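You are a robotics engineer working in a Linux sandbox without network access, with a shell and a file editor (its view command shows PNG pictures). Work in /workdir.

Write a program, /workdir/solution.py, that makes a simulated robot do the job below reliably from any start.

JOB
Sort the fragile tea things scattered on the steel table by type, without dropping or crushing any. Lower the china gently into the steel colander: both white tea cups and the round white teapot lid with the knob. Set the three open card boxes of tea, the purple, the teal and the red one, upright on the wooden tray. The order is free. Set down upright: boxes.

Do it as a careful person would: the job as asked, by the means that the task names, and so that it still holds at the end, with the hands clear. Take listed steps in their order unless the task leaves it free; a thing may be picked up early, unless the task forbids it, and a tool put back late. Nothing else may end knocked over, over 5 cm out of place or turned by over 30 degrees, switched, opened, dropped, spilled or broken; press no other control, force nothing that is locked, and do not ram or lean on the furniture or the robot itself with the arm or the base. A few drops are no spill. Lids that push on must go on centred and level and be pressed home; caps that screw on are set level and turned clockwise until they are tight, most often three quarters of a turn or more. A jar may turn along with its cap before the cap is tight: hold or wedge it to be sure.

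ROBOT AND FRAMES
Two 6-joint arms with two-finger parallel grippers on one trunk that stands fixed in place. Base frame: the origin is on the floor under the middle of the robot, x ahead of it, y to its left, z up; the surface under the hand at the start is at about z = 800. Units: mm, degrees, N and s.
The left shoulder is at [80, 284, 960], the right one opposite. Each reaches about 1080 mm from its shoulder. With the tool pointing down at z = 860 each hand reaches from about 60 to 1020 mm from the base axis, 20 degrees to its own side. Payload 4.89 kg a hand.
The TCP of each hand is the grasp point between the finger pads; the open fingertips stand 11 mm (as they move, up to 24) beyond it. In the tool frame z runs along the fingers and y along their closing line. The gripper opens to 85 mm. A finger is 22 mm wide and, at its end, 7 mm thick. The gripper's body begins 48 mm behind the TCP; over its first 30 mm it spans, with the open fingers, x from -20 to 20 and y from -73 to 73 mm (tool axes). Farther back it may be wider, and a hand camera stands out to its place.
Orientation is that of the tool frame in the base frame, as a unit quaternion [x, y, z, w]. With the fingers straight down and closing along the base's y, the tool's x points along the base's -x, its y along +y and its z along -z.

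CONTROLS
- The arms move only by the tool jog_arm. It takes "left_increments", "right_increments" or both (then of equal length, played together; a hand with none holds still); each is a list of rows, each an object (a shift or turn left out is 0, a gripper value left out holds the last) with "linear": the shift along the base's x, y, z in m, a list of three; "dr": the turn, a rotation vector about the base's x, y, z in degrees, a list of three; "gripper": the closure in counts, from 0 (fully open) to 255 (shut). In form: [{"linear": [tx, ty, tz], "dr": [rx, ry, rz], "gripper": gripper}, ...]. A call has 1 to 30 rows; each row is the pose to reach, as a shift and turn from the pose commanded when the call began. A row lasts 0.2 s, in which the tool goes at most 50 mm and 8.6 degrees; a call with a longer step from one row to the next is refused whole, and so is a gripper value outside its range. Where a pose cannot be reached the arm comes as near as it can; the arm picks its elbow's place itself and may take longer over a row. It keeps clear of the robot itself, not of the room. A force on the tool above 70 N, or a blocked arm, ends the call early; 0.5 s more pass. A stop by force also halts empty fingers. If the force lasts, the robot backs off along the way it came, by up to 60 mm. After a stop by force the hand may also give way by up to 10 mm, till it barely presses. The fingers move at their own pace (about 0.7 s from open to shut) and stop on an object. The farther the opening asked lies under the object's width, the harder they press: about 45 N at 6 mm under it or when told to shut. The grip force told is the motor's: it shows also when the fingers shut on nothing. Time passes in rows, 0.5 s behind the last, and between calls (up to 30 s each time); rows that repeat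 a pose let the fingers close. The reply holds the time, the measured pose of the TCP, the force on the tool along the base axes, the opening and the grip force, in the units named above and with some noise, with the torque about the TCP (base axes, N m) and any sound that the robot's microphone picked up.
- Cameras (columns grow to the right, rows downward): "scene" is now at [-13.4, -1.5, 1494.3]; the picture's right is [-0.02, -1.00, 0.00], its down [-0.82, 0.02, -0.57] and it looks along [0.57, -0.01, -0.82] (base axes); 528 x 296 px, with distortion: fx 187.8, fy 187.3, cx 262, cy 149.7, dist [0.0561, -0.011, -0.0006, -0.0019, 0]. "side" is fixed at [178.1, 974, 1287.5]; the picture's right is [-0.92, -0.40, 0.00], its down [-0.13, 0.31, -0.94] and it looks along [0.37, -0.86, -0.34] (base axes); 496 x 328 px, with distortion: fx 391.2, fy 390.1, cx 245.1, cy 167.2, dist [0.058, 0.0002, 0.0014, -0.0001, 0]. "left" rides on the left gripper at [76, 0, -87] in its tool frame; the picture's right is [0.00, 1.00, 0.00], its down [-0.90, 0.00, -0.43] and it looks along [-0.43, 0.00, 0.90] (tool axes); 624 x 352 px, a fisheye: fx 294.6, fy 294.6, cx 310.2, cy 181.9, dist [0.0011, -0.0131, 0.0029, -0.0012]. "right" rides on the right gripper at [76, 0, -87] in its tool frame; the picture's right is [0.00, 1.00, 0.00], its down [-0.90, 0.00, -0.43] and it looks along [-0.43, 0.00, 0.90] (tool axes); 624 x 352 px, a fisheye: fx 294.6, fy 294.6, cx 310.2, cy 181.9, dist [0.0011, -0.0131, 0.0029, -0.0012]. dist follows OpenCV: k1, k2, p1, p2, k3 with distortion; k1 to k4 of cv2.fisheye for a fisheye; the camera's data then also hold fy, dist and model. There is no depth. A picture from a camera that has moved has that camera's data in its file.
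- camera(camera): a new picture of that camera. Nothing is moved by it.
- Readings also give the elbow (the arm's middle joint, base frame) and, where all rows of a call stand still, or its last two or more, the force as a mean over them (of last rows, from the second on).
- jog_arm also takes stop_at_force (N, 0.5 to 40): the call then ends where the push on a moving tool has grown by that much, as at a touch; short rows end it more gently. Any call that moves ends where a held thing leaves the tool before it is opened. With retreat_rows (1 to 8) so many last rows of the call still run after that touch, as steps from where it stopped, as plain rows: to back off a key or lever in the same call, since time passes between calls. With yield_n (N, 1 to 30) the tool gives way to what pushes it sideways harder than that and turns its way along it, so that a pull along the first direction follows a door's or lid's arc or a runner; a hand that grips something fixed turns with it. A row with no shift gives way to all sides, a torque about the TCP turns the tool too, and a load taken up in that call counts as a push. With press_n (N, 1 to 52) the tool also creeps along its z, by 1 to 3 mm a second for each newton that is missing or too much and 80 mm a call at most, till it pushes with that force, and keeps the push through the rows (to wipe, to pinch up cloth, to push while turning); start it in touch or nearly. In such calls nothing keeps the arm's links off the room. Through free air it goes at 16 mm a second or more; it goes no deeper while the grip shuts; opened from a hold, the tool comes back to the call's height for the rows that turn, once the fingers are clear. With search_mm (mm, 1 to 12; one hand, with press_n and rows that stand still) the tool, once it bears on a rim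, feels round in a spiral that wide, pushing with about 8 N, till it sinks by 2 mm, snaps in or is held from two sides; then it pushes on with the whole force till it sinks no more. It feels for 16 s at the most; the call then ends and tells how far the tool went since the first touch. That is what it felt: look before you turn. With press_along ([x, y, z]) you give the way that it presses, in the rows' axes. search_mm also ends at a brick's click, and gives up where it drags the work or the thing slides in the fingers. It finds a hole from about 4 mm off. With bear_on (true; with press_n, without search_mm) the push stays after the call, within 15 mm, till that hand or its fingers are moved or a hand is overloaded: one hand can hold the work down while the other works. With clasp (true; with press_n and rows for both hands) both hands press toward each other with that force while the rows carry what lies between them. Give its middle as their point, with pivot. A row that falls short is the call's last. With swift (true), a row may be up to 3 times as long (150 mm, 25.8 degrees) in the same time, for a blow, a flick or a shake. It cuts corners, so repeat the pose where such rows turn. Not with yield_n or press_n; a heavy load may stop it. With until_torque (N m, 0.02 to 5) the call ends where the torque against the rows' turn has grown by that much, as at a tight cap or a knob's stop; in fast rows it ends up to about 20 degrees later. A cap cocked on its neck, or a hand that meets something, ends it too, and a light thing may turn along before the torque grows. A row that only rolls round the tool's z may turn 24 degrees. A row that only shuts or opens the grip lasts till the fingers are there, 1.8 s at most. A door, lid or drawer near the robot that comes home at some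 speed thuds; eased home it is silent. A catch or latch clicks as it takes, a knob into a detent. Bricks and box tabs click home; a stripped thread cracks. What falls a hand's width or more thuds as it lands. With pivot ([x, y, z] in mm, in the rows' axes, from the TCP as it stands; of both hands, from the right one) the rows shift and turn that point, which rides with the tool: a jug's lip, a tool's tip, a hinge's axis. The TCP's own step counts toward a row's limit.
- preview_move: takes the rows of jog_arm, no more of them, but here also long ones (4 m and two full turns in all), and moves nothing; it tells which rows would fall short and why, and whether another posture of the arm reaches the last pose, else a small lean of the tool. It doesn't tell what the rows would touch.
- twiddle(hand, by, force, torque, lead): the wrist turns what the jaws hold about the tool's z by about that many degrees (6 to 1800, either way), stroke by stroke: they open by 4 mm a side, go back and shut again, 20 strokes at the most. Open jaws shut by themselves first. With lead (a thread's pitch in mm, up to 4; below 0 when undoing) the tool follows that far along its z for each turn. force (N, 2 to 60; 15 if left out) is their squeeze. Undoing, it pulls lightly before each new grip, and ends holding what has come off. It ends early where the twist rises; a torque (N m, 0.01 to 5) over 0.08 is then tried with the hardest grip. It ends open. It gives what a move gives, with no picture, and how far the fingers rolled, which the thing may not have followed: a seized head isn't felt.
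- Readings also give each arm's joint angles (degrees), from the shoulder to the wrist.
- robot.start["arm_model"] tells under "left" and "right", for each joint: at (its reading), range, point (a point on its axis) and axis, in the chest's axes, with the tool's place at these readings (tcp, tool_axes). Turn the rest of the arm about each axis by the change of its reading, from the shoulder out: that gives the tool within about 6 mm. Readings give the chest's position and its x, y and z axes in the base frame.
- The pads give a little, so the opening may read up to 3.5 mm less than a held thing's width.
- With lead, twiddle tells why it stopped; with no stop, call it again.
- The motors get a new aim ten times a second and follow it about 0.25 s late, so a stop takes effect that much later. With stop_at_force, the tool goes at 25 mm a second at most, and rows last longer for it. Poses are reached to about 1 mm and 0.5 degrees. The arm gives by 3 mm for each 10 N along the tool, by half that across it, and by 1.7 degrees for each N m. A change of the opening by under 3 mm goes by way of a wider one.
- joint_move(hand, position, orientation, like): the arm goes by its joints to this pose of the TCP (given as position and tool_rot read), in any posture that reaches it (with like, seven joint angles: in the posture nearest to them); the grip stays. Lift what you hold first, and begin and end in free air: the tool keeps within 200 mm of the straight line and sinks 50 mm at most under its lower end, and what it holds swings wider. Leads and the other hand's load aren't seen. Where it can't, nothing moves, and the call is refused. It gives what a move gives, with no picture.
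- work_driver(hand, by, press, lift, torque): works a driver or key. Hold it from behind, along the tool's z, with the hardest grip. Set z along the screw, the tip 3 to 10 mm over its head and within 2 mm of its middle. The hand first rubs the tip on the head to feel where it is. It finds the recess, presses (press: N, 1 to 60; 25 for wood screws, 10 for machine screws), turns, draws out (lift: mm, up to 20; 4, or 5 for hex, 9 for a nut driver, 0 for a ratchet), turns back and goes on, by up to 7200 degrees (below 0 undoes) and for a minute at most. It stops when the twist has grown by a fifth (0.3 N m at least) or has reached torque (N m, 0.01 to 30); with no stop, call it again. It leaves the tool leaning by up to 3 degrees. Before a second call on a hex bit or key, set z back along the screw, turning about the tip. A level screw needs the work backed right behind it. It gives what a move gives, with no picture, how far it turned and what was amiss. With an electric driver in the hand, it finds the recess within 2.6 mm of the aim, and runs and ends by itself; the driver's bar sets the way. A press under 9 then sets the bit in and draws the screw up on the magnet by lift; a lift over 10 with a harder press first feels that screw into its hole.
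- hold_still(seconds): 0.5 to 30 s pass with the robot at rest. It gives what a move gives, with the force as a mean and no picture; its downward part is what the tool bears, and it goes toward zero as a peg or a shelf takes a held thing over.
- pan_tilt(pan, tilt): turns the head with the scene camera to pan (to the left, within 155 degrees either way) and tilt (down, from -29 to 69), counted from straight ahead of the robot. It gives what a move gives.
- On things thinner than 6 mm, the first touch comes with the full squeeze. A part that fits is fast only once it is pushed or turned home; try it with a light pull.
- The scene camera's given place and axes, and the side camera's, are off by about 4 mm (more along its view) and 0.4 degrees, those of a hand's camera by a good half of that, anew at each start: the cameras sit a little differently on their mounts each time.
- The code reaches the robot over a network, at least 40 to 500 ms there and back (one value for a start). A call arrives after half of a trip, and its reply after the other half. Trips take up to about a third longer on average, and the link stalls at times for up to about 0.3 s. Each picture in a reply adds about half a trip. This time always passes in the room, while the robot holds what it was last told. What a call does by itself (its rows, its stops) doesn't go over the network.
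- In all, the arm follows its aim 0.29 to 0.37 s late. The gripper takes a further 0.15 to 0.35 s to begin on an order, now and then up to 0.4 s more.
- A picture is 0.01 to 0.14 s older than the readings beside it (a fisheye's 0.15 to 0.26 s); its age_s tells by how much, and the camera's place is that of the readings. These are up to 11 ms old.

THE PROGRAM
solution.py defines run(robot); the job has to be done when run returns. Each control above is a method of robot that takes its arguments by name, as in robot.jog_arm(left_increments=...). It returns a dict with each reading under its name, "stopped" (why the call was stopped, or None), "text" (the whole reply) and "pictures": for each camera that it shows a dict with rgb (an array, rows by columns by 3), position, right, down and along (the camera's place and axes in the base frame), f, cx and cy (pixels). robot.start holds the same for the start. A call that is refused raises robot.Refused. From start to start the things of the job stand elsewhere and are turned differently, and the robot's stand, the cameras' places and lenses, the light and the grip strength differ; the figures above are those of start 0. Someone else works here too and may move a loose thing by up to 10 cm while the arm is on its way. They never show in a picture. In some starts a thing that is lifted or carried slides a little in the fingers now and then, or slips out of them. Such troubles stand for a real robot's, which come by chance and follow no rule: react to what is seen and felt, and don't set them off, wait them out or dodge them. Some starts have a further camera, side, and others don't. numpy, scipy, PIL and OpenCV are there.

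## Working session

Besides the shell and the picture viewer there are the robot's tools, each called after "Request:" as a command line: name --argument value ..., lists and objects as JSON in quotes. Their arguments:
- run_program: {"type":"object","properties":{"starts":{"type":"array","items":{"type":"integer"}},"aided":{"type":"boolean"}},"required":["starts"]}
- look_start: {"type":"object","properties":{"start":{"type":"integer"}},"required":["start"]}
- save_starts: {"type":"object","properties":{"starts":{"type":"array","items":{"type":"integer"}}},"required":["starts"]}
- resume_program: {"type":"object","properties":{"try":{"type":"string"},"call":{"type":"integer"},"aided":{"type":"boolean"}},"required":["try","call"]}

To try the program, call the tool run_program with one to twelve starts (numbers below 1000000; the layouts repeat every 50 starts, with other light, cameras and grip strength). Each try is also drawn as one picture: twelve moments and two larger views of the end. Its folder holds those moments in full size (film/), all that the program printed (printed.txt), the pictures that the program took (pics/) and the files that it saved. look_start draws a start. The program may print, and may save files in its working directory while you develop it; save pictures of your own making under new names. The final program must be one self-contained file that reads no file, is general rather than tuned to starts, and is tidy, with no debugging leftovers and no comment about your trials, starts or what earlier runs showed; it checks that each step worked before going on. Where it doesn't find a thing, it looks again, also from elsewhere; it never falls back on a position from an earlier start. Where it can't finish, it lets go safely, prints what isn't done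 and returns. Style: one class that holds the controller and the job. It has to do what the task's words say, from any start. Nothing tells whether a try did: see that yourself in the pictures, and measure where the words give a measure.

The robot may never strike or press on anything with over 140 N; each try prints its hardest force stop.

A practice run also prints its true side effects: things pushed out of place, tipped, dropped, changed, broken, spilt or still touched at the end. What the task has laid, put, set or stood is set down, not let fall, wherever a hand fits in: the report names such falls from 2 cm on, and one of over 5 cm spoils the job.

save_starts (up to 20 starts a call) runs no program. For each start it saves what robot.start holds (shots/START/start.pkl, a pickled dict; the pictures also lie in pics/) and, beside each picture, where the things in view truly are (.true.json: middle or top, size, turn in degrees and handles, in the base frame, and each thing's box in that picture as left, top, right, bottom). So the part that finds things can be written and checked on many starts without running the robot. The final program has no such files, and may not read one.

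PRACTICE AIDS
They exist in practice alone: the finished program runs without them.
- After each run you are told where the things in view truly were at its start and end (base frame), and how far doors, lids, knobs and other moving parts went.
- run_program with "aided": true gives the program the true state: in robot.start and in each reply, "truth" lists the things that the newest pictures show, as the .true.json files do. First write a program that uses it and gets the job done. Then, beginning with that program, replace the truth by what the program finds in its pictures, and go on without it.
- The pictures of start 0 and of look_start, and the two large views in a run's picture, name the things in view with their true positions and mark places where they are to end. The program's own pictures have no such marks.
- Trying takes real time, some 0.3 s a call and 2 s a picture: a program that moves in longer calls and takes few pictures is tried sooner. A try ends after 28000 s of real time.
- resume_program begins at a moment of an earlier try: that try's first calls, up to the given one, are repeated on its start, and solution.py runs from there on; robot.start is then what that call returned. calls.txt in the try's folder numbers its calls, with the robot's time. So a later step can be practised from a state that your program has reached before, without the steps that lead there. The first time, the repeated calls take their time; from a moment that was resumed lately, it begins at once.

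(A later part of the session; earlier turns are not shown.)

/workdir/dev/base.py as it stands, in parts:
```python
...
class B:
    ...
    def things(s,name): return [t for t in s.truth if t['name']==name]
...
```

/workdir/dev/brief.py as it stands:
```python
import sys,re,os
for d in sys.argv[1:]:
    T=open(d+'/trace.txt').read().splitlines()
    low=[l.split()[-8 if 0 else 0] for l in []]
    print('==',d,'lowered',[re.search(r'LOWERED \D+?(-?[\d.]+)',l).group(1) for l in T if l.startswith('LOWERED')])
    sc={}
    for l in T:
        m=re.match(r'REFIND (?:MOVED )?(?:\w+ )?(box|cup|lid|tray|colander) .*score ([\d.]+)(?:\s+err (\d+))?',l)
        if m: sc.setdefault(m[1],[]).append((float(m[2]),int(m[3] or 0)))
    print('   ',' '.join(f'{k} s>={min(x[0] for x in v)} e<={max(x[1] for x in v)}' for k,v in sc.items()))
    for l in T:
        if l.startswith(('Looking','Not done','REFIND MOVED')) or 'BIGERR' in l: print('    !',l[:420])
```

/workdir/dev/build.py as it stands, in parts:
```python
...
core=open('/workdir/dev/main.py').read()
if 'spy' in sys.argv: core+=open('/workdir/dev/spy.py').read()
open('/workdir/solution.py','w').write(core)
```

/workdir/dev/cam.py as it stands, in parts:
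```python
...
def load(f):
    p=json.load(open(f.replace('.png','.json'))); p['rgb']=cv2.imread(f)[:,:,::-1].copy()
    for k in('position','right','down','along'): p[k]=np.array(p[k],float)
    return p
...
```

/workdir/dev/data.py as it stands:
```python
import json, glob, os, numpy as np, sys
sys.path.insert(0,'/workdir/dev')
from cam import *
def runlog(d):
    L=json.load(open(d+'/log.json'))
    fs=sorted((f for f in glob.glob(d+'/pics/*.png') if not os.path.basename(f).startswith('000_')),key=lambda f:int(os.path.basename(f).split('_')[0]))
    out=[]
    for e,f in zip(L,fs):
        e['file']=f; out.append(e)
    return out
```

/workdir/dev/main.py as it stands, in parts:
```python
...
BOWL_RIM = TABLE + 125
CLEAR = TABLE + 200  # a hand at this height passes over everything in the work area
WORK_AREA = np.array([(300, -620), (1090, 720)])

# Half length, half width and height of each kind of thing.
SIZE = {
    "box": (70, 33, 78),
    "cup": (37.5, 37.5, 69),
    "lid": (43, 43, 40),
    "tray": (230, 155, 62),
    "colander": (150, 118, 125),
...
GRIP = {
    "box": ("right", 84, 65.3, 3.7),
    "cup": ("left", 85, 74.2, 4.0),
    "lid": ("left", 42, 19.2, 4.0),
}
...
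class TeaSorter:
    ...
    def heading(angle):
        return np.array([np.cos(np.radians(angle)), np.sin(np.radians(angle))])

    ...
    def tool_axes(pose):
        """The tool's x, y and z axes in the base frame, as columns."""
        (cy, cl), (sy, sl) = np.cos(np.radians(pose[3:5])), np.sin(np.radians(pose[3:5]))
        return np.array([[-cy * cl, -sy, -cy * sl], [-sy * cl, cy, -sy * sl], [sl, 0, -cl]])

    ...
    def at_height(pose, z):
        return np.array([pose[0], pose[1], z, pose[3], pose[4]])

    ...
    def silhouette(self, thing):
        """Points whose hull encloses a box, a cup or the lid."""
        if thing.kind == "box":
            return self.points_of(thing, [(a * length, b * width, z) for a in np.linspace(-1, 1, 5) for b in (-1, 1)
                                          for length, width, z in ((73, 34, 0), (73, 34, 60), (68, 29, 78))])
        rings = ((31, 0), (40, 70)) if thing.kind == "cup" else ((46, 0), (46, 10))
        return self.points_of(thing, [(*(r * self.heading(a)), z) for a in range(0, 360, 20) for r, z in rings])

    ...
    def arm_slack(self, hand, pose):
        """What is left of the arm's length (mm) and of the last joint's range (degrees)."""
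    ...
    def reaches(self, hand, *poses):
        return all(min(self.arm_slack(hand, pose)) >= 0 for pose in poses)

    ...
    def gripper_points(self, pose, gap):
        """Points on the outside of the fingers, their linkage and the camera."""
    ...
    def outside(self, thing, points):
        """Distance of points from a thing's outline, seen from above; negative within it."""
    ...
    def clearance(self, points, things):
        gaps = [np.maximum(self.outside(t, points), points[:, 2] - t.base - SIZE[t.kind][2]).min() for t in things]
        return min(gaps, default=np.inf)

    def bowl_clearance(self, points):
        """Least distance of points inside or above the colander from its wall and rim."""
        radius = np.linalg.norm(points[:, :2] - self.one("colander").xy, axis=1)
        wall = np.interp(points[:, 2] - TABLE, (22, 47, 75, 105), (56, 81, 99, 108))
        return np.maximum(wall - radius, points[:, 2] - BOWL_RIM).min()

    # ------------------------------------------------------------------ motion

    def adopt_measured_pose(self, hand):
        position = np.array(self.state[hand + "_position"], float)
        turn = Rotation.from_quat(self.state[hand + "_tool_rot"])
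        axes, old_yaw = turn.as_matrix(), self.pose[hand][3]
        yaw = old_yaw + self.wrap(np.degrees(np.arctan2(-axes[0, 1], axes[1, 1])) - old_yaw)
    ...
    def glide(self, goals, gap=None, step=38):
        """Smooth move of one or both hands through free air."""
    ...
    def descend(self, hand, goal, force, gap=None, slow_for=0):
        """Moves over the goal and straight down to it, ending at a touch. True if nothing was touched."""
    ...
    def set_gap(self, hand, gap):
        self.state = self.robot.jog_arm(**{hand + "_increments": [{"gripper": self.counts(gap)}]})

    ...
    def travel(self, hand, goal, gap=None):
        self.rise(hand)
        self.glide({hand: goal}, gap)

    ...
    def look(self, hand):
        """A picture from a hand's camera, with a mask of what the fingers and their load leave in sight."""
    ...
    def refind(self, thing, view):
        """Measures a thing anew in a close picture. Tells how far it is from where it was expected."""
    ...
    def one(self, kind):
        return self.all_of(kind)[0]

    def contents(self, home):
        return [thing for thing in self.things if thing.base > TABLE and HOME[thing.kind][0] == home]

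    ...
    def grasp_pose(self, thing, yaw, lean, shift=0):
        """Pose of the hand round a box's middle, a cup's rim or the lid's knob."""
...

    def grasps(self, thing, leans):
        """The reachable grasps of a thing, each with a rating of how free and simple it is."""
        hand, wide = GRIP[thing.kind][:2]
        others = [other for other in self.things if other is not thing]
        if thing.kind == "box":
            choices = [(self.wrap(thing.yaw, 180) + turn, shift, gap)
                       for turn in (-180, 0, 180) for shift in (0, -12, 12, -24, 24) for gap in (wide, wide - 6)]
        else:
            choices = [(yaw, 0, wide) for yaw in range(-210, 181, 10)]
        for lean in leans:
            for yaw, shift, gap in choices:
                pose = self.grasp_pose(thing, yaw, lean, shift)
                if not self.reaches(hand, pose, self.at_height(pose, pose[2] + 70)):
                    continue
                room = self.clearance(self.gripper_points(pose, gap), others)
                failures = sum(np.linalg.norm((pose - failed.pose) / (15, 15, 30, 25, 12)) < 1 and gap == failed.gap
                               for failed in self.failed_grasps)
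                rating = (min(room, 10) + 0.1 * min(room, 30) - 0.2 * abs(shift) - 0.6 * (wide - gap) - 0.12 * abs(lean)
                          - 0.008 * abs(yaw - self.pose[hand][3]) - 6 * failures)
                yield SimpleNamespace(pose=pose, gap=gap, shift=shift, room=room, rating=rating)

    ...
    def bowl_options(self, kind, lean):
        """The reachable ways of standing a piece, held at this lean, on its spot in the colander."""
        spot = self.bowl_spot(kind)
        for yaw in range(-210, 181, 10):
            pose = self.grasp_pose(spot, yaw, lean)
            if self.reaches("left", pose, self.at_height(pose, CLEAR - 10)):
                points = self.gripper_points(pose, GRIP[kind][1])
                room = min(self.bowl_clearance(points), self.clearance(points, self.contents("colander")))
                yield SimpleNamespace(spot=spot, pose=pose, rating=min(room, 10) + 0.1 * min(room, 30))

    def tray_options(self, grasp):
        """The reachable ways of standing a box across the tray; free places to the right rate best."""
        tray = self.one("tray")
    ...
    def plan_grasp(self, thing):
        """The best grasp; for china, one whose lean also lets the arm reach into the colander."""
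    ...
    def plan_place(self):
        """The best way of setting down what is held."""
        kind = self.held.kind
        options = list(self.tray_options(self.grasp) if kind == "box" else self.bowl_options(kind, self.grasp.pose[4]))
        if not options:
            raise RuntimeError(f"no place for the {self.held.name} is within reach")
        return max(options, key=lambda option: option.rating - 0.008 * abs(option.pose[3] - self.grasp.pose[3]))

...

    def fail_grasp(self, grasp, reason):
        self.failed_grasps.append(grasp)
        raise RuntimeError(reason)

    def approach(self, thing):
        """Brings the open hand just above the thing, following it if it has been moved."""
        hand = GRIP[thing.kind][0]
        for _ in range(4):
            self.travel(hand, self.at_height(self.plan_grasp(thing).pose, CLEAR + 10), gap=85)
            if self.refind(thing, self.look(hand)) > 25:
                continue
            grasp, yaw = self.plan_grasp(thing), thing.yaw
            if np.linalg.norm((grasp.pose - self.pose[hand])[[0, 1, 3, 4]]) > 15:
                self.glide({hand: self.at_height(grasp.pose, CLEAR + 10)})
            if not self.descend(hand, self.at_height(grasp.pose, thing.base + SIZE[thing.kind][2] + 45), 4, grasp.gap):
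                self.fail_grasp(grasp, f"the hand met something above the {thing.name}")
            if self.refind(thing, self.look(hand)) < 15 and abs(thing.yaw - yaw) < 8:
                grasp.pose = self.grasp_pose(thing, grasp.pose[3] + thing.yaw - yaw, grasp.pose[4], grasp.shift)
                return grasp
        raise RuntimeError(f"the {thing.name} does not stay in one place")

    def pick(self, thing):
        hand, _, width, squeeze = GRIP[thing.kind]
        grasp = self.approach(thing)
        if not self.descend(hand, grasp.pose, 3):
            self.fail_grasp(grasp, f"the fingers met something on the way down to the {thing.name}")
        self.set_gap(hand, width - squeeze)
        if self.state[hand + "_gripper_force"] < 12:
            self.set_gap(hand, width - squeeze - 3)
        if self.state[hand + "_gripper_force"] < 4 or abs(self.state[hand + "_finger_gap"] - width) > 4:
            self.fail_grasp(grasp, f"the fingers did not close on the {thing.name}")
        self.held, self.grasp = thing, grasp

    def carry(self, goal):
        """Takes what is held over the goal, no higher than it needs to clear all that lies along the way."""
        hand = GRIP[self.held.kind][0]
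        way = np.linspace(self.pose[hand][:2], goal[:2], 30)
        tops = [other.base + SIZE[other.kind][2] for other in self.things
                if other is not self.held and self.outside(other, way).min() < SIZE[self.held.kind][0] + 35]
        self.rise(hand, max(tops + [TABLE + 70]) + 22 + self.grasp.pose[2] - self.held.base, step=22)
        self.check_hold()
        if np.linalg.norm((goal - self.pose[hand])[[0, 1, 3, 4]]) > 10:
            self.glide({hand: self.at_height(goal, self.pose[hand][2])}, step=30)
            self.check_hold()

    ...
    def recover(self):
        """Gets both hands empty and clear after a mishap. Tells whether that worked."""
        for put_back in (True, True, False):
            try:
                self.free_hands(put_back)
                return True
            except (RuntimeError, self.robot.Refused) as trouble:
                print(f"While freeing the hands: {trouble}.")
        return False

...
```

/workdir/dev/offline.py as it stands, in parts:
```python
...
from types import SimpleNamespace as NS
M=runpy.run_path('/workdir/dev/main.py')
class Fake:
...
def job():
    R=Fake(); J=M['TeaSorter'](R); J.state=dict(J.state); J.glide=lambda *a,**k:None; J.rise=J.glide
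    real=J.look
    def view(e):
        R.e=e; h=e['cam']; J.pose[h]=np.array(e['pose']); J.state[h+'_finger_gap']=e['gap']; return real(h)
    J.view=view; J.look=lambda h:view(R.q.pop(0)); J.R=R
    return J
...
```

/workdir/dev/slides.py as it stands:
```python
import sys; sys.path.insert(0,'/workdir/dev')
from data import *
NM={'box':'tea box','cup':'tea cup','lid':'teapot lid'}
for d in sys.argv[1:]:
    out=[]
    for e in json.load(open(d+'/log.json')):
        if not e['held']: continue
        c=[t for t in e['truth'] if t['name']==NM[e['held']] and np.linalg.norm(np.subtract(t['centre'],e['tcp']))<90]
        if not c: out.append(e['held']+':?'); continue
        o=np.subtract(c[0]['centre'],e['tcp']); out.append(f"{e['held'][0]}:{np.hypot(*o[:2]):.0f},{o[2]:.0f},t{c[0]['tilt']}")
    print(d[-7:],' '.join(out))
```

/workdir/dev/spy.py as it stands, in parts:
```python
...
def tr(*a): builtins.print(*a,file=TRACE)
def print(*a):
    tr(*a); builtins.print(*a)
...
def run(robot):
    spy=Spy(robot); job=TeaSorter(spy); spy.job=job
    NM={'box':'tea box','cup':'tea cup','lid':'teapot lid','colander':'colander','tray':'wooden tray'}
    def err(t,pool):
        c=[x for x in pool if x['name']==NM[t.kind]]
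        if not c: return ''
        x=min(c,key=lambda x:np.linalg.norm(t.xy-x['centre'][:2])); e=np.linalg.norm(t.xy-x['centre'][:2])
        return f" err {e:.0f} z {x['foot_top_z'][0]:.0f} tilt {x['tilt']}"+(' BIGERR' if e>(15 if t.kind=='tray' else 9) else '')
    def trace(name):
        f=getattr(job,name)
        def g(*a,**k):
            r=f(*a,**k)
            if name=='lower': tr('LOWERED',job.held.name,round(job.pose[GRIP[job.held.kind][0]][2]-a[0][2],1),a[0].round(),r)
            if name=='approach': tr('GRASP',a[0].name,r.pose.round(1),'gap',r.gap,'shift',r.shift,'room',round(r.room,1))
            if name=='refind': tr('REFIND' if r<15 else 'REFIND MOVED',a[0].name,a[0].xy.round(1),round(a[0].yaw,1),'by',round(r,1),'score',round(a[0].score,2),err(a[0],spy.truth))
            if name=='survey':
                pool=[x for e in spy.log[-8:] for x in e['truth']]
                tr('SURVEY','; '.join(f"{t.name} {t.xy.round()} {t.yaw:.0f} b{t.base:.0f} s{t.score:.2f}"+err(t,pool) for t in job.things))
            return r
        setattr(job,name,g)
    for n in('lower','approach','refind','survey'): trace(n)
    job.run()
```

```bash
cd /workdir && python3 dev/brief.py runs/011* | cut -c1-260; python3 dev/slides.py runs/011*
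```

```text
== runs/011_start100 lowered ['0.5', '1.3', '1.4', '4.1', '1.2', '3.7']
    box s>=0.43 e<=7 tray s>=0.39 e<=3 lid s>=0.49 e<=4 colander s>=0.37 e<=4 cup s>=0.34 e<=11
    ! REFIND MOVED cup [762.6 130.2] 150.0 by 22.1 score 0.41  err 11 z 808 tilt 27 BIGERR
    ! SURVEY tray [ 524. -324.] 90 b800 s0.56 err 6 z 800 tilt 0; colander [789.  76.] 90 b800 s0.41 err 3 z 800 tilt 0; lid [781.  57.] 0 b822 s0.49 err 4 z 822 tilt 0; red box [ 520. -332.] 0 b809 s0.44 err 4 z 809 tilt 0; purple box [ 518. -214.] 0 b809 s0.
== runs/011_start101 lowered ['1.7', '0.2', '1.3', '0.3', '2.1', '2.4']
    box s>=0.38 e<=9 tray s>=0.44 e<=4 lid s>=0.49 e<=3 colander s>=0.3 e<=4 cup s>=0.31 e<=4
    ! REFIND MOVED purple box [527. 200.] 14.0 by 50.0 score 0.44  err 5 z 800 tilt 0
== runs/011_start102 lowered ['0.8', '-0.3', '0.3', '0.4', '-0.1', '0.6', '0.3', '0.7', '7.1', '-1.6']
    box s>=0.37 e<=14 tray s>=0.38 e<=13 lid s>=0.43 e<=3 colander s>=0.27 e<=8 cup s>=0.31 e<=5
    ! REFIND teal box [ 830. -237.] -2.0 by 8.0 score 0.41  err 13 z 800 tilt 0 BIGERR
    ! REFIND MOVED tray [ 557. -319.] 90.0 by 15.3 score 0.38  err 13 z 800 tilt 0
    ! REFIND purple box [470. 218.] 174.0 by 11.4 score 0.38  err 14 z 800 tilt 0 BIGERR
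    ! Looking again: no place for the lid is within reach.
    ! Looking again: no place for the lid is within reach.
    ! Looking again: no place for the lid is within reach.
    ! Looking again: no place for the lid is within reach.
    ! Looking again: no place for the lid is within reach.
    ! Not done: lid.
== runs/011_start103 lowered ['1.2', '1.5', '1.5', '0.3', '2.5', '4.7']
    box s>=0.24 e<=16 tray s>=0.38 e<=11 lid s>=0.52 e<=4 colander s>=0.37 e<=4 cup s>=0.41 e<=4
    ! REFIND MOVED red box [408. -29.] 88.0 by 54.2 score 0.24  err 16 z 800 tilt 0 BIGERR
    ! REFIND MOVED red box [410. -44.] 90.0 by 15.1 score 0.5  err 1 z 800 tilt 0
    ! REFIND purple box [ 484. -367.] 6.0 by 8.1 score 0.38  err 12 z 809 tilt 0 BIGERR
== runs/011_start104 lowered ['0.2', '1.5', '-0.2', '6.4', '-0.1', '2.7']
    box s>=0.43 e<=7 tray s>=0.36 e<=9 lid s>=0.44 e<=4 colander s>=0.31 e<=6 cup s>=0.29 e<=4
    ! Looking again: the lid is not seen where it was expected.
== runs/011_start105 lowered ['1.2', '-0.3', '0.7', '0.7', '0.1', '2.7']
    box s>=0.35 e<=10 tray s>=0.44 e<=4 lid s>=0.51 e<=1 colander s>=0.34 e<=2 cup s>=0.34 e<=3
    ! REFIND purple box [477. 180.] 4.0 by 7.6 score 0.35  err 10 z 800 tilt 0 BIGERR
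== runs/011_start110 lowered ['0.3', '0.8', '1.3', '-0.4', '2.5', '4.3']
    box s>=0.33 e<=4 tray s>=0.43 e<=4 lid s>=0.52 e<=3 colander s>=0.32 e<=2 cup s>=0.27 e<=12
    ! REFIND MOVED cup [861.2  74.7] 30.0 by 15.8 score 0.41  err 12 z 809 tilt 24 BIGERR
    ! SURVEY tray [ 540. -352.] 80 b800 s0.53 err 4 z 800 tilt 0; colander [891.  25.] 84 b800 s0.37 err 3 z 800 tilt 0; lid [884.   8.] 0 b822 s0.52 err 4 z 822 tilt 0; teal box [ 532. -362.] 172 b809 s0.41 err 3 z 809 tilt 0; cup [863.  73.] 30 b832 s0.41 er
== runs/011_start116 lowered ['0.3', '-0.1', '0.1', '-0.8', '1.4', '2.1']
    box s>=0.43 e<=4 tray s>=0.39 e<=7 lid s>=0.22 e<=2 colander s>=0.39 e<=3 cup s>=0.32 e<=13
    ! Looking again: the lid is not seen where it was expected.
    ! Looking again: the lid is not seen where it was expected.
    ! Looking again: the lid is not seen where it was expected.
    ! Looking again: the lid is not seen where it was expected.
    ! REFIND MOVED colander [857.5  78.5] 87.0 by 20.5 score 0.43  err 3 z 800 tilt 0
    ! REFIND MOVED cup [830.9 129.9] 150.0 by 19.9 score 0.49  err 13 z 815 tilt 23 BIGERR
    ! SURVEY tray [ 568. -316.] 90 b800 s0.58 err 4 z 800 tilt 0; colander [858.  79.] 90 b800 s0.40 err 2 z 800 tilt 0; lid [849.  60.] 0 b822 s0.51 err 1 z 822 tilt 0; cup [829. 130.] 150 b832 s0.49 err 14 z 815 tilt 23 BIGERR; purple box [ 568. -446.] 0 b80
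== runs/011_start117 lowered ['0.7', '0.5', '1.3', '3.1', '1.5', '1.7']
    box s>=0.37 e<=10 tray s>=0.41 e<=4 lid s>=0.51 e<=5 colander s>=0.31 e<=6 cup s>=0.38 e<=13
    ! REFIND teal box [ 881. -237.] 50.0 by 7.2 score 0.43  err 10 z 800 tilt 0 BIGERR
    ! REFIND cup [974.3  46.7] 30.0 by 12.0 score 0.38  err 13 z 809 tilt 24 BIGERR
    ! SURVEY tray [ 588. -424.] 100 b800 s0.53 err 2 z 800 tilt 0; colander [915.  37.] 90 b800 s0.33 err 2 z 800 tilt 0; lid [908.  18.] 0 b822 s0.56 err 2 z 822 tilt 0; cup [897.  80.] 0 b832 s0.44 err 6 z 826 tilt 6; purple box [ 566. -318.] 12 b809 s0.40 e
== runs/011_start118 lowered ['0.4', '0.8', '-0.6', '0.9', '2.1', '3.1']
    box s>=0.39 e<=5 tray s>=0.41 e<=4 lid s>=0.51 e<=3 colander s>=0.33 e<=3 cup s>=0.33 e<=3
    ! Looking again: the fingers met something on the way down to the red box.
tart100 b:4,-21,t0 b:6,-22,t0 b:0,-22,t0 l:3,-29,t0 c:2,-22,t0 c:1,-22,t0
tart101 b:3,-22,t0 b:0,-21,t0 b:8,-21,t0 l:2,-28,t0 c:4,-23,t1 c:1,-23,t0
tart102 b:12,-22,t0 b:5,-20,t0 b:14,-21,t0 l:1,-29,t0 l:1,-29,t0 l:1,-29,t0 l:1,-29,t0 l:0,-29,t1 c:4,-23,t0 c:3,-22,t0
tart103 b:1,-22,t0 b:5,-22,t0 b:1,-22,t0 l:1,-28,t0 c:1,-23,t0 c:3,-22,t0
tart104 b:2,-21,t0 b:1,-22,t0 b:5,-21,t0 l:2,-27,t0 c:4,-22,t0 c:1,-22,t0
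tart105 b:11,-21,t0 b:5,-21,t0 b:5,-22,t0 l:2,-28,t0 c:5,-23,t0 c:1,-22,t0
tart110 b:4,-21,t0 b:3,-22,t0 b:3,-22,t0 l:4,-27,t0 c:3,-23,t0 c:2,-23,t0
tart116 b:25,-21,t0 b:5,-21,t0 b:4,-21,t0 l:1,-27,t0 c:4,-22,t0 c:4,-22,t0
tart117 b:8,-21,t0 b:1,-22,t0 b:1,-22,t0 l:1,-30,t0 c:12,-24,t0 c:5,-24,t0
tart118 b:2,-21,t0 b:2,-22,t0 b:3,-19,t0 l:2,-28,t0 c:4,-23,t0 c:2,-24,t0
```

```bash
cd /workdir && echo 102; grep -v '^  #' runs/011_start102/trace.txt | grep -n -A6 'REFIND lid' | head -14 | cut -c1-300; echo 116; grep -v '^  #' runs/011_start116/trace.txt | tail -n +17 | cut -c1-420; echo 118; grep -B6 -A3 'Looking' runs/011_start118/trace.txt | cut -c1-330
```

```text
102
20:REFIND lid [634.  87.] 0.0 by 2.2 score 0.54  err 2 z 800 tilt 0
21:REFIND lid [634.  88.] 0.0 by 1.0 score 0.43  err 2 z 800 tilt 0
22-GRASP lid [635.6  88.  848.6   0.   10. ] gap 42 shift 0 room 52.6
23-REFIND colander [872.5 -10. ] 90.0 by 7.4 score 0.31  err 7 z 800 tilt 0
24-Looking again: no place for the lid is within reach.
25-LOWERED lid 0.4 [636.  88. 849.   0.  10.] True
26-SURVEY tray [ 572. -316.] 90 b800 s0.53 err 4 z 800 tilt 0; colander [867.  -5.] 90 b800 s0.37 err 1 z 800 tilt 0; lid [636.  90.] 0 b800 s0.46 err 3 z 800 tilt 0; cup [748. 322.] 0 b800 s0.42 err 2 z 800 tilt 0; teal box [ 548. -448.] 0 b809 s0.41 err 2 z 809 tilt 0; purple box [ 556. -198.] 0 b
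27:REFIND lid [632.  88.] 0.0 by 4.5 score 0.53  err 2 z 800 tilt 0
28:REFIND lid [632.  88.] 0.0 by 0.0 score 0.44  err 2 z 800 tilt 0
29-GRASP lid [633.6  88.  848.6   0.   10. ] gap 42 shift 0 room 50.5
30-REFIND colander [872.5 -10. ] 90.0 by 7.4 score 0.31  err 7 z 800 tilt 0
31-Looking again: no place for the lid is within reach.
32-LOWERED lid -0.1 [634.  88. 849.   0.  10.] True
33-SURVEY tray [ 572. -316.] 90 b800 s0.56 err 4 z 800 tilt 0; colander [864.  -5.] 90 b800 s0.36 err 3 z 800 tilt 0; lid [632.  86.] 0 b800 s0.46 err 4 z 800 tilt 0; cup [748. 322.] 0 b800 s0.45 err 2 z 800 tilt 0; teal box [ 546. -446.] 0 b809 s0.42 err 3 z 809 tilt 0; red box [ 562. -318.] 0 b809
116
REFIND tray [ 567. -323.] 90.0 by 9.1 score 0.39  err 4 z 800 tilt 0
LOWERED teal box 0.1 [ 567. -213.  869.    0.    0.] True
REFIND teal box [ 566. -216.] 0.0 by 3.2 score 0.47  err 4 z 809 tilt 0
REFIND lid [633.   7.] 0.0 by 1.4 score 0.58  err 1 z 800 tilt 0
Looking again: the lid is not seen where it was expected.
SURVEY tray [ 568. -316.] 90 b800 s0.56 err 4 z 800 tilt 0; colander [840.  79.] 90 b800 s0.38 err 1 z 800 tilt 0; lid [704.  64.] 0 b800 s0.60 err 1 z 800 tilt 0; cup [570. 228.] 0 b800 s0.52 err 2 z 800 tilt 0; cup [722. 292.] 0 b800 s0.48 err 0 z 800 tilt 0; red box [ 570. -322.] 0 b809 s0.44 err 1 z 809 tilt 0; teal box [ 564. -214.] 0 b809 s0.43 err 2 z 809 tilt 0; purple box [ 568. -446.] 0 b809 s0.43 err 2 z 8
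Looking again: the lid is not seen where it was expected.
SURVEY tray [ 568. -316.] 90 b800 s0.58 err 4 z 800 tilt 0; colander [840.  79.] 90 b800 s0.38 err 1 z 800 tilt 0; cup [568. 226.] 0 b800 s0.53 err 1 z 800 tilt 0; lid [704.  64.] 0 b800 s0.53 err 1 z 800 tilt 0; cup [722. 292.] 0 b800 s0.51 err 0 z 800 tilt 0; teal box [ 564. -216.] 0 b809 s0.43 err 3 z 809 tilt 0; purple box [ 568. -446.] 0 b809 s0.43 err 2 z 809 tilt 0; red box [ 566. -324.] 0 b809 s0.42 err 4 z 8
Looking again: the lid is not seen where it was expected.
SURVEY tray [ 568. -316.] 90 b800 s0.57 err 4 z 800 tilt 0; colander [840.  79.] 90 b800 s0.38 err 1 z 800 tilt 0; lid [704.  64.] 0 b800 s0.58 err 1 z 800 tilt 0; cup [568. 226.] 0 b800 s0.52 err 1 z 800 tilt 0; cup [722. 292.] 0 b800 s0.50 err 0 z 800 tilt 0; red box [ 566. -322.] 0 b809 s0.46 err 4 z 809 tilt 0; purple box [ 568. -446.] 0 b809 s0.44 err 2 z 809 tilt 0; teal box [ 564. -216.] 0 b809 s0.43 err 3 z 8
REFIND lid [706.  62.] 0.0 by 2.8 score 0.22  err 2 z 800 tilt 0
Looking again: the lid is not seen where it was expected.
SURVEY tray [ 568. -320.] 90 b800 s0.56 err 2 z 800 tilt 0; colander [837.  79.] 90 b800 s0.38 err 3 z 800 tilt 0; lid [704.  64.] 0 b800 s0.60 err 1 z 800 tilt 0; cup [570. 228.] 0 b800 s0.52 err 2 z 800 tilt 0; cup [722. 292.] 0 b800 s0.49 err 0 z 800 tilt 0; teal box [ 564. -216.] 0 b809 s0.44 err 3 z 809 tilt 0; purple box [ 568. -446.] 0 b809 s0.43 err 2 z 809 tilt 0; red box [ 570. -322.] 0 b809 s0.41 err 1 z 8
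REFIND lid [704.  64.] 0.0 by 0.0 score 0.57  err 1 z 800 tilt 0
REFIND lid [704.  63.] 0.0 by 1.0 score 0.56  err 0 z 800 tilt 0
GRASP lid [704.  63. 848.   0.   0.] gap 42 shift 0 room 1.0
REFIND MOVED colander [857.5  78.5] 87.0 by 20.5 score 0.43  err 3 z 800 tilt 0
LOWERED lid -0.8 [849.  59. 870.   0.   0.] True
REFIND colander [858.5  78. ] 87.0 by 1.1 score 0.45  err 2 z 800 tilt 0
REFIND lid [849.2  59.2] 0.0 by 0.0 score 0.51  err 1 z 822 tilt 0
REFIND cup [572. 225.] 0.0 by 3.6 score 0.49  err 3 z 800 tilt 0
REFIND cup [572. 225.] 0.0 by 0.0 score 0.44  err 3 z 800 tilt 0
GRASP cup [ 574.1  225.4  857.2 -170.    10. ] gap 85 shift 0 room 82.0
REFIND colander [862.5  77.5] 87.0 by 4.0 score 0.39  err 3 z 800 tilt 0
LOWERED cup 1.4 [ 910.   83.  889. -180.   10.] True
REFIND colander [862.  77.] 87.0 by 0.7 score 0.4  err 2 z 800 tilt 0
REFIND cup [905.2  83. ] 90.0 by 3.0 score 0.32  err 2 z 831 tilt 1
REFIND cup [724. 292.] 0.0 by 2.0 score 0.46  err 2 z 800 tilt 0
REFIND cup [725. 292.] 0.0 by 1.0 score 0.43  err 3 z 800 tilt 0
GRASP cup [ 725.  292.  857. -160.    0.] gap 85 shift 0 room 58.8
REFIND colander [858.5  79.5] 90.0 by 4.3 score 0.39  err 2 z 800 tilt 0
LOWERED cup 2.1 [825. 111. 889. -40.   0.] True
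REFIND colander [859.5  79. ] 87.0 by 1.1 score 0.4  err 1 z 800 tilt 0
REFIND MOVED cup [830.9 129.9] 150.0 by 19.9 score 0.49  err 13 z 815 tilt 23 BIGERR
SURVEY tray [ 568. -316.] 90 b800 s0.58 err 4 z 800 tilt 0; colander [858.  79.] 90 b800 s0.40 err 2 z 800 tilt 0; lid [849.  60.] 0 b822 s0.51 err 1 z 822 tilt 0; cup [829. 130.] 150 b832 s0.49 err 14 z 815 tilt 23 BIGERR; purple box [ 568. -446.] 0 b809 s0.45 err 2 z 809 tilt 0; teal box [ 564. -216.] 0 b809 s0.45 err 3 z 809 tilt 0; cup [904.  85.] 150 b832 s0.44 err 1 z 831 tilt 1; red box [ 568. -324.] 0 b809 s0
All the tea things are sorted.
118
  #45 145.6 glide<travel<approach<pick r [497.7, -35.1, 1010.0] F[-0.1, -0.5, 0.1] gap 83.7 g 0.2 q 95.4,31.7   
REFIND red box [494. -33.] 174.0 by 4.1 score 0.43  err 4 z 800 tilt 0
  #47 151.7 descend<approach<pick r [494.3, -31.2, 922.2] F[0.5, 0.1, -0.2] gap 83.7 g 0.2 q 102.9,34.3   
REFIND red box [500. -34.] 174.0 by 6.1 score 0.47  err 3 z 800 tilt 0
GRASP red box [500. -34. 860.  -6.   0.] gap 84 shift 0 room 1.2
  #49 156.9 descend<pick r [499.8, -34.0, 860.9] F[-0.3, 1.5, -0.2] gap 83.7 g 0.1 q 106.3,33.8 stopped in row 10 (right hand): touch  [('tea box', [498.0, -32.0, 839.0], -7.0, 0)]
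Looking again: the fingers met something on the way down to the red box.
  #50 158.2 set_gap<free_hands<recover r [499.8, -34.0, 861.0] F[-0.4, 0.8, -1.1] gap 83.7 g 0.0 q 106.3,33.8   [('tea box', [498.0, -32.0, 839.0], -7.0, 0)]
  #51 161.8 glide<rise<free_hands<recover r [499.2, -34.3, 1000.6] F[0.8, 0.5, -0.5] gap 83.7 g 0.0 q 96.0,33.8   
  #52 165.3 glide<survey l [451.0, 509.7, 1198.8] F[-1.2, -0.6, -0.5] gap 85.0 g 0.0 q 86.7,-28.2   
```

```bash
cd /workdir && python3 - <<'EOF'
import sys; sys.path.insert(0,'dev')
from data import *
L=runlog('runs/011_start116')
last=None
for i,e in enumerate(L):
    c=[(t['name'][:8],t['centre'],t['tilt']) for t in e['truth'] if t['name'] in('colander','teapot lid')]
    if 'survey' not in e['tag'] and e['cam']=='left': print(i,e['file'].split('/')[-1],e['tag'][:30],np.round(e['pose']),c)
EOF
grep -A8 'GRASP lid' runs/011_start116/trace.txt | cut -c1-230
```

```text
20 084_left.png approach<pick [ 632.    8. 1010.    0.    0.] [('colander', [840.0, 80.0, 862.0], 0), ('teapot l', [634.0, 7.0, 820.0], 0)]
21 087_left.png approach<pick [633.   7. 885.   0.   0.] [('colander', [840.0, 80.0, 862.0], 0), ('teapot l', [704.0, 63.0, 820.0], 0)]
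30 108_left.png approach<pick [ 702.   64. 1010. -170.   10.] [('colander', [840.0, 80.0, 862.0], 0), ('teapot l', [704.0, 63.0, 820.0], 0)]
39 128_left.png approach<pick [ 702.   64. 1010. -170.   10.] [('colander', [840.0, 80.0, 862.0], 0), ('teapot l', [704.0, 63.0, 820.0], 0)]
48 147_left.png approach<pick [ 702.   64. 1010. -170.   10.] [('colander', [840.0, 80.0, 862.0], 0), ('teapot l', [704.0, 63.0, 820.0], 0)]
49 149_left.png approach<pick [ 704.   62.  885. -170.   10.] [('colander', [840.0, 80.0, 862.0], 0), ('teapot l', [704.0, 63.0, 820.0], 0)]
58 170_left.png approach<pick [ 704.   64. 1010.    0.    0.] [('colander', [840.0, 80.0, 862.0], 0), ('teapot l', [704.0, 63.0, 820.0], 0)]
59 172_left.png approach<pick [704.  64. 885.   0.   0.] [('colander', [840.0, 80.0, 862.0], 0), ('teapot l', [704.0, 63.0, 820.0], 0)]
60 179_left.png aim_at_home<place [829.  60. 995.   0.   0.] [('colander', [860.0, 78.0, 862.0], 0), ('teapot l', [829.0, 59.0, 968.0], 0)]
61 185_left.png place [ 843.   62. 1020.    0.    0.] [('colander', [860.0, 78.0, 862.0], 0), ('teapot l', [850.0, 60.0, 842.0], 0)]
62 189_left.png approach<pick [ 572.  228. 1010. -170.   10.] [('colander', [860.0, 78.0, 862.0], 0), ('teapot l', [850.0, 60.0, 842.0], 0)]
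63 191_left.png approach<pick [ 574.  225.  914. -170.   10.] [('colander', [860.0, 78.0, 862.0], 0), ('teapot l', [850.0, 60.0, 842.0], 0)]
64 197_left.png aim_at_home<place [ 904.   85. 1004. -170.   10.] [('colander', [860.0, 78.0, 862.0], 0), ('teapot l', [850.0, 60.0, 842.0], 0)]
65 204_left.png place [ 903.   86. 1020. -180.   10.] [('colander', [860.0, 78.0, 862.0], 0), ('teapot l', [850.0, 60.0, 842.0], 0)]
66 206_left.png approach<pick [ 722.  292. 1010. -160.    0.] [('colander', [860.0, 78.0, 862.0], 0), ('teapot l', [850.0, 60.0, 842.0], 0)]
67 208_left.png approach<pick [ 724.  292.  914. -160.    0.] [('colander', [860.0, 78.0, 862.0], 0), ('teapot l', [850.0, 60.0, 842.0], 0)]
68 215_left.png aim_at_home<place [ 828.  108. 1004.  -40.    0.] [('colander', [860.0, 78.0, 862.0], 0), ('teapot l', [850.0, 60.0, 842.0], 0)]
69 221_left.png place [ 825.  111. 1020.  -40.    0.] [('colander', [860.0, 78.0, 862.0], 0), ('teapot l', [850.0, 60.0, 842.0], 0)]
GRASP lid [704.  63. 848.   0.   0.] gap 42 shift 0 room 1.0
  #141 420.7 descend<pick l [703.5, 62.2, 846.7] F[0.0, 0.3, 0.1] gap 42.0 g 0.1 q 77.4,18.4   [('teapot lid', [704.0, 63.0, 820.0], 26.0, 0)]
  #142 423.1 set_gap<pick l [703.5, 62.1, 847.0] F[-0.4, 0.1, 0.0] gap 19.6 g 11.1 q 77.3,18.4   [('teapot lid', [704.0, 62.0, 820.0], 26.0, 0)]
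  #143 424.8 set_gap<pick l [703.5, 62.0, 847.0] F[-0.5, 0.7, -0.6] gap 19.6 g 18.5 q 77.3,18.4   [('teapot lid', [704.0, 62.0, 820.0], 26.0, 0)]
  #144 428.3 glide<rise<carry<aim_at_home<place l [702.9, 62.4, 993.8] F[-0.6, 0.8, -1.2] gap 19.6 g 18.7 q 66.6,18.4   [('teapot lid', [704.0, 62.0, 967.0], 26.0, 0)]
  #145 430.9 glide<carry<aim_at_home<place l [828.2, 59.3, 994.9] F[0.3, 0.8, -0.4] gap 19.6 g 18.4 q 29.8,15.9   [('teapot lid', [829.0, 59.0, 968.0], 26.0, 0)]
REFIND MOVED colander [857.5  78.5] 87.0 by 20.5 score 0.43  err 3 z 800 tilt 0
  #147 433.6 glide<carry<place l [849.0, 58.1, 994.6] F[0.0, 0.7, -1.2] gap 19.6 g 18.7 q 17.4,15.6   [('teapot lid', [850.0, 58.0, 967.0], 26.0, 0)]
  #148 441.4 descend<lower<place l [849.4, 59.6, 869.2] F[-0.1, -0.7, -0.1] gap 19.6 g 18.1 q 37.6,15.5 stopped in row 27 (left hand): touch  [('teapot lid', [850.0, 60.0, 842.0], 26.0, 0)]
```

```bash
cd /workdir && python3 - <<'EOF'
p='dev/main.py'; s=open(p).read()
def rep(a,b):
    global s
    assert s.count(a)==1,(s.count(a),a)
    s=s.replace(a,b)
rep('''WORK_AREA = np.array([(300, -620), (1090, 720)])
''','''WORK_AREA = np.array([(300, -620), (1090, 720)])
CAMERA_IN_TOOL = (76, 0, -87)
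''')
rep('''        return np.maximum(wall - radius, points[:, 2] - BOWL_RIM).min()
''','''        return np.maximum(wall - radius, points[:, 2] - BOWL_RIM).min()

    def hidden_share(self, points, pose):
        """The share of these low points that the colander hides from the camera of a hand at this pose."""
        rays = pose[:3] + self.tool_axes(pose) @ CAMERA_IN_TOOL - points
        at_rim_height = points + rays * (BOWL_RIM - points[:, 2:]) / rays[:, 2:]
        return np.mean(self.outside(self.one("colander"), at_rim_height) < 0)
''')
rep('''    def grasps(self, thing, leans):''','''    def hover_pose(self, thing, pose):
        return self.at_height(pose, thing.base + SIZE[thing.kind][2] + 45)

    def grasps(self, thing, leans):''')
rep('''        others = [other for other in self.things if other is not thing]
        if thing.kind == "box":''','''        others, silhouette = [other for other in self.things if other is not thing], self.silhouette(thing)
        if thing.kind == "box":''')
rep('''                failures = sum(np''','''                hidden = self.hidden_share(silhouette, self.hover_pose(thing, pose))
                failures = sum(np''')
rep('''                rating = (min(room, 10) + 0.1 * min(room, 30) - 0.2 * abs(shift) - 0.6 * (wide - gap) - 0.12 * abs(lean)
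                          - 0.008 * abs(yaw - self.pose[hand][3]) - 6 * failures)''','''                rating = (min(room, 10) + 0.1 * min(room, 30) - 0.2 * abs(shift) - 0.6 * (wide - gap) - 0.12 * abs(lean)
                          - 0.008 * abs(yaw - self.pose[hand][3]) - 20 * hidden - 6 * failures)''')
rep('''            pose = self.grasp_pose(spot, yaw, lean)
            if self.reaches("left", pose, self.at_height(pose, CLEAR - 10)):
                points = self.gripper_points(pose, GRIP[kind][1])
                room = min(self.bowl_clearance(points), self.clearance(points, self.contents("colander")))
                yield SimpleNamespace(spot=spot, pose=pose, rating=min(room, 10) + 0.1 * min(room, 30))
''','''            pose = self.grasp_pose(spot, yaw, lean)
            above = self.at_height(pose, CLEAR - 10)
            if self.reaches("left", pose, above):
                points = self.gripper_points(pose, GRIP[kind][1])
                room = min(self.bowl_clearance(points), self.clearance(points, self.contents("colander")))
                rating = min(room, 10) + 0.1 * min(room, 30) + 0.4 * min(self.arm_slack("left", above)[0], 15)
                yield SimpleNamespace(spot=spot, pose=pose, rating=rating)
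''')
a=s.index('    def fail_grasp'); b=s.index('    def carry(self')
s=s[:a]+'''    def approach(self, thing):
        """Brings the open hand just above the thing, following it if it has been moved, and settles on a grasp."""
        hand = GRIP[thing.kind][0]
        for _ in range(4):
            self.grasp = self.plan_grasp(thing)
            self.travel(hand, self.at_height(self.grasp.pose, CLEAR + 10), gap=85)
            if self.refind(thing, self.look(hand)) > 25:
                continue
            self.grasp = self.plan_grasp(thing)
            pose, yaw = self.grasp.pose, thing.yaw
            if np.linalg.norm((pose - self.pose[hand])[[0, 1, 3, 4]]) > 15:
                self.glide({hand: self.at_height(pose, CLEAR + 10)})
            if not self.descend(hand, self.hover_pose(thing, pose), 4, self.grasp.gap):
                raise RuntimeError(f"the hand met something above the {thing.name}")
            if self.refind(thing, self.look(hand)) < 15 and abs(thing.yaw - yaw) < 8:
                self.grasp.pose = self.grasp_pose(thing, pose[3] + thing.yaw - yaw, pose[4], self.grasp.shift)
                return
        raise RuntimeError(f"the {thing.name} does not stay in one place")

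    def pick(self, thing):
        hand, _, width, squeeze = GRIP[thing.kind]
        self.approach(thing)
        self.descend(hand, self.grasp.pose, 3)
        if np.linalg.norm(self.pose[hand][:3] - self.grasp.pose[:3]) > 3:
            raise RuntimeError(f"the fingers met something on the way down to the {thing.name}")
        self.set_gap(hand, width - squeeze)
        if self.state[hand + "_gripper_force"] < 12:
            self.set_gap(hand, width - squeeze - 3)
        if self.state[hand + "_gripper_force"] < 4 or abs(self.state[hand + "_finger_gap"] - width) > 4:
            raise RuntimeError(f"the fingers did not close on the {thing.name}")
        self.held = thing
        if self.outside(self.one("colander"), self.silhouette(thing)).min() < 5:
            self.draw_out()

    def draw_out(self):
        """Takes what is held out from under the colander's rim, so that it can be lifted straight up."""
        points, others = self.silhouette(self.held), [other for other in self.things if other is not self.held]
        shift = max((distance * self.heading(turn) for distance in range(10, 91, 5) for turn in range(0, 360, 15)),
                    key=lambda way: min(self.clearance(points + (*way, 0), others), 10) - 0.05 * np.hypot(*way))
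        self.held.xy = self.held.xy + shift
        self.grasp.pose[:2] += shift
        self.glide({GRIP[self.held.kind][0]: self.at_height(self.grasp.pose, self.grasp.pose[2] + 12)}, step=8)

'''+s[b:]
rep('''        """Gets both hands empty and clear after a mishap. Tells whether that worked."""
''','''        """Gets both hands empty and clear after a mishap. Tells whether that worked."""
        if self.grasp is not None:
            self.failed_grasps.append(self.grasp)
''')
open(p,'w').write(s)
p='dev/spy.py'; s=open(p).read()
rep("if name=='approach': tr(","if name=='draw_out': tr('Looking: DRAWN OUT',job.held.name,job.held.xy.round())\n            if name=='approach': r=job.grasp; tr(")
rep("('lower','approach',","('lower','draw_out','approach',")
open(p,'w').write(s)
EOF
cat > dev/t_reach.py <<'EOF'
from offline import *
def mk(kind,xy,yaw=0,base=800,name=None): return NS(kind=kind,name=name or kind,xy=np.array(xy,float),yaw=yaw,base=base,score=.5)
for c in((790,80),(840,80),(867,-6),(890,30),(916,35),(920,-30),(940,-60),(990,0)):
    J=job(); J.things=[mk('tray',(570,-320),90),mk('colander',c,90)]; o=f'{c}'
    for kind,xy in(('lid',(630,80)),('cup',(600,230)),('cup',(750,400))):
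        t=mk(kind,xy); J.things.append(t)
        try:
            g=J.plan_grasp(t); J.held,J.grasp=t,g; p=J.plan_place()
            o+=f' | {kind} lean {g.pose[4]:.0f} yaw {g.pose[3]:.0f}->{p.pose[3]:.0f} slack {J.arm_slack("left",J.at_height(p.pose,990))[0]:.0f} r {p.rating:.0f}'
            t.xy,t.base=p.spot.xy,p.spot.base
        except RuntimeError as e: o+=f' | {e}'
    print(o)
for kind,yaw in(('lid',0),('cup',0),('box',90),('box',0)):
  for d in(110,125,137,150,170):
    for a in(180,120):
        J=job(); J.things=[mk('tray',(570,-420),90),mk('colander',(840,80),90)]
        if kind=='box': a=360-a
        t=mk(kind,np.add((840,80),(d+(37 if kind=='box' and yaw==0 else 0))*J.heading(a)),yaw+a); J.things.append(t)
        if kind!='lid' and d<137: continue
        t0=time.time(); g=J.plan_grasp(t); t0=time.time()-t0; J.held,J.grasp=t,g; x=t.xy.copy(); h=J.hidden_share(J.silhouette(t),J.hover_pose(t,g.pose)); J.draw_out()
        print(kind,yaw,d,a,g.pose[3:].round(),g.shift,'room',round(g.room),'hid',round(h,2),'shift',(t.xy-x).round(),round(t0,2))
EOF
cd dev && python3 t_reach.py
```

```text
(790, 80) | lid lean 18 yaw 140->70 slack 68 r 19 | cup lean 10 yaw -170->-170 slack 61 r 16 | cup lean 0 yaw -50->-50 slack 101 r 17
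(840, 80) | lid lean 0 yaw 0->0 slack 18 r 18 | cup lean 10 yaw -160->-170 slack 17 r 17 | cup lean 0 yaw -50->-50 slack 58 r 16
(867, -6) | lid lean 18 yaw 0->110 slack 22 r 17 | cup lean 25 yaw -170->-180 slack 14 r 17 | cup lean 10 yaw 10->130 slack 39 r 12
(890, 30) | lid lean 18 yaw 0->110 slack 15 r 17 | cup lean 32 yaw -170->-170 slack 24 r 17 | cup lean 10 yaw 0->130 slack 34 r 14
(916, 35) | lid lean 25 yaw 0->110 slack 16 r 17 | cup lean 32 yaw -170->-180 slack 14 r 17 | cup lean 10 yaw 0->130 slack 13 r 13
(920, -30) | lid lean 32 yaw 0->110 slack 11 r 11 | cup lean 40 yaw -170->-180 slack 1 r 12 | cup lean 18 yaw 0->130 slack 14 r 10
(940, -60) | lid lean 40 yaw 0->120 slack 21 r 4 | the cup is out of reach | the cup is out of reach
(990, 0) | lid lean 40 yaw 0->130 slack 10 r -0 | the cup is out of reach | the cup is out of reach
lid 0 110 180 [0. 0.] 0 room -17 hid 0.0 shift [-65.   0.] 0.22
lid 0 110 120 [-40.   0.] 0 room -27 hid 0.0 shift [-46.  46.] 0.24
lid 0 125 180 [0. 0.] 0 room -2 hid 0.0 shift [-50.   0.] 0.21
lid 0 125 120 [-40.   0.] 0 room -14 hid 0.0 shift [-35.  35.] 0.25
lid 0 137 180 [0. 0.] 0 room 1 hid 0.0 shift [-39.  10.] 0.22
lid 0 137 120 [-40.   0.] 0 room -5 hid 0.0 shift [-28.  28.] 0.21
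lid 0 150 180 [-180.   32.] 0 room 19 hid 0.0 shift [-24.   6.] 0.21
lid 0 150 120 [150.  25.] 0 room 6 hid 0.03 shift [-21.  21.] 0.25
lid 0 170 180 [150.  10.] 0 room 17 hid 0.0 shift [-5.  9.] 0.26
lid 0 170 120 [140.  10.] 0 room 17 hid 0.0 shift [-10.   3.] 0.26
cup 0 137 180 [-10.  10.] 0 room -1 hid 0.0 shift [-30.  18.] 0.21
cup 0 137 120 [-40.  10.] 0 room -3 hid 0.0 shift [-25.  25.] 0.18
cup 0 150 180 [-180.   40.] 0 room 16 hid 0.0 shift [-19.   5.] 0.17
cup 0 150 120 [-40.  10.] 0 room -1 hid 0.0 shift [-14.  14.] 0.17
cup 0 170 180 [-160.   10.] 0 room 26 hid 0.0 shift [ 0. 10.] 0.17
cup 0 170 120 [140.  10.] 0 room 20 hid 0.0 shift [-5.  9.] 0.18
box 90 137 180 [-90.   0.] 0 room -38 hid 0.0 shift [-25.   0.] 0.09
box 90 137 240 [-30.   0.] 0 room -38 hid 0.0 shift [-35. -35.] 0.08
box 90 150 180 [-90.   0.] 0 room -30 hid 0.0 shift [-13.   8.] 0.09
box 90 150 240 [-30.   0.] 0 room -30 hid 0.0 shift [-25. -25.] 0.11
box 90 170 180 [-90.   0.] 0 room -25 hid 0.0 shift [7. 7.] 0.08
box 90 170 240 [-30.   0.] 0 room -25 hid 0.0 shift [-13.  -8.] 0.08
box 0 137 180 [0. 0.] 0 room 13 hid 0.0 shift [-24.   6.] 0.09
box 0 137 240 [60.  0.] 0 room 12 hid 0.0 shift [-30. -18.] 0.09
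box 0 150 180 [  0. -12.] 0 room 32 hid 0.0 shift [-10.   0.] 0.09
box 0 150 240 [60.  0.] 0 room 13 hid 0.0 shift [-24.  -6.] 0.12
box 0 170 180 [0. 0.] 0 room 34 hid 0.0 shift [10.  0.] 0.11
box 0 170 240 [60.  0.] 0 room 22 hid 0.0 shift [-11.  11.] 0.09
```

```bash
cd /workdir && python3 - <<'EOF'
import json,glob,numpy as np
for k in range(20):
    T={}
    for f in glob.glob(f'shots/{k}/pics/*.true.json'):
        j=json.load(open(f)); j=j if isinstance(j,list) else j.get('things',j)
        for t in j: T.setdefault(t['name'],set()).add((round(t['centre'][0]),round(t['centre'][1]),round(t['yaw'])))
    sp=sorted(T['measuring spoon'],key=lambda x:x[1])[0]; o=np.round((np.array(sp[:2])-(470,328))/50)*50
    f=lambda n:[tuple((np.array(x[:2])-o).astype(int).tolist()) for x in sorted(T.get(n,[]),key=lambda x:x[1])]
    print(k,o,'col',sorted(T['colander']),f('colander'),'tray',f('wooden tray'),'lid',f('teapot lid'),'cups',f('tea cup'),'teal',f('tea box')[0])
EOF
```

```text
0 [-0.  0.] col [(790, 80, -90)] [(790, 80)] tray [(520, -320)] lid [(576, 49)] cups [(554, 232), (655, 525)] teal (821, -169)
1 [100.  50.] col [(890, 130, -90)] [(790, 80)] tray [(520, -320)] lid [(591, -1)] cups [(620, 303), (793, 535)] teal (789, -196)
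2 [50.  0.] col [(867, -6, 93)] [(817, -6)] tray [(520, -320)] lid [(586, 87)] cups [(546, 233), (700, 322)] teal (768, -241)
3 [-0.  0.] col [(814, 104, -7)] [(814, 104)] tray [(502, -370)] lid [(549, 35)] cups [(521, 198), (687, 309)] teal (806, -183)
4 [0. 0.] col [(790, 80, -90)] [(790, 80)] tray [(520, -320)] lid [(523, -20)] cups [(593, 131), (701, 437)] teal (822, -209)
5 [50.  0.] col [(867, 52, -86)] [(817, 52)] tray [(520, -320)] lid [(561, -9)] cups [(588, 228), (790, 451)] teal (737, -210)
6 [ 50. -50.] col [(840, 30, -90)] [(790, 80)] tray [(520, -320)] lid [(569, 70)] cups [(596, 226), (759, 530)] teal (747, -175)
7 [100.  50.] col [(890, 130, -90)] [(790, 80)] tray [(514, -385)] lid [(566, 65)] cups [(589, 211), (579, 493)] teal (819, -221)
8 [ 50. -50.] col [(868, 24, -2)] [(818, 74)] tray [(520, -320)] lid [(578, 17)] cups [(596, 158), (731, 581)] teal (817, -161)
9 [-0.  0.] col [(839, 97, 175)] [(839, 97)] tray [(520, -320)] lid [(524, 56)] cups [(639, 367), (782, 411)] teal (770, -157)
10 [50.  0.] col [(888, 25, 85)] [(838, 25)] tray [(487, -355)] lid [(534, 58)] cups [(565, 232), (627, 537)] teal (767, -206)
11 [100. -50.] col [(890, 30, -90)] [(790, 80)] tray [(520, -320)] lid [(546, 69)] cups [(633, 336), (818, 385)] teal (771, -153)
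12 [50.  0.] col [(840, 80, -90)] [(790, 80)] tray [(485, -305)] lid [(559, 143)] cups [(760, 308), (781, 490)] teal (769, -202)
13 [50. 50.] col [(840, 130, -90)] [(790, 80)] tray [(520, -320)] lid [(520, 46)] cups [(571, 170), (736, 537)] teal (800, -239)
14 [50.  0.] col [(840, 80, -90)] [(790, 80)] tray [(520, -320)] lid [(579, 61)] cups [(707, 337), (810, 361)] teal (767, -188)
15 [ 50. -50.] col [(840, 30, -90)] [(790, 80)] tray [(520, -320)] lid [(541, 38)] cups [(560, 155), (777, 306)] teal (768, -203)
16 [50.  0.] col [(840, 80, -90)] [(790, 80)] tray [(520, -320)] lid [(584, 7)] cups [(519, 226), (672, 292)] teal (814, -177)
17 [100. -50.] col [(916, 35, 91)] [(816, 85)] tray [(486, -374)] lid [(611, 77)] cups [(631, 193), (753, 518)] teal (773, -193)
18 [50.  0.] col [(871, 75, -15)] [(821, 75)] tray [(520, -320)] lid [(527, 84)] cups [(538, 189), (561, 510)] teal (773, -198)
19 [50.  0.] col [(840, 80, -90)] [(790, 80)] tray [(520, -320)] lid [(598, -1)] cups [(522, 131), (631, 532)] teal (789, -182)
```

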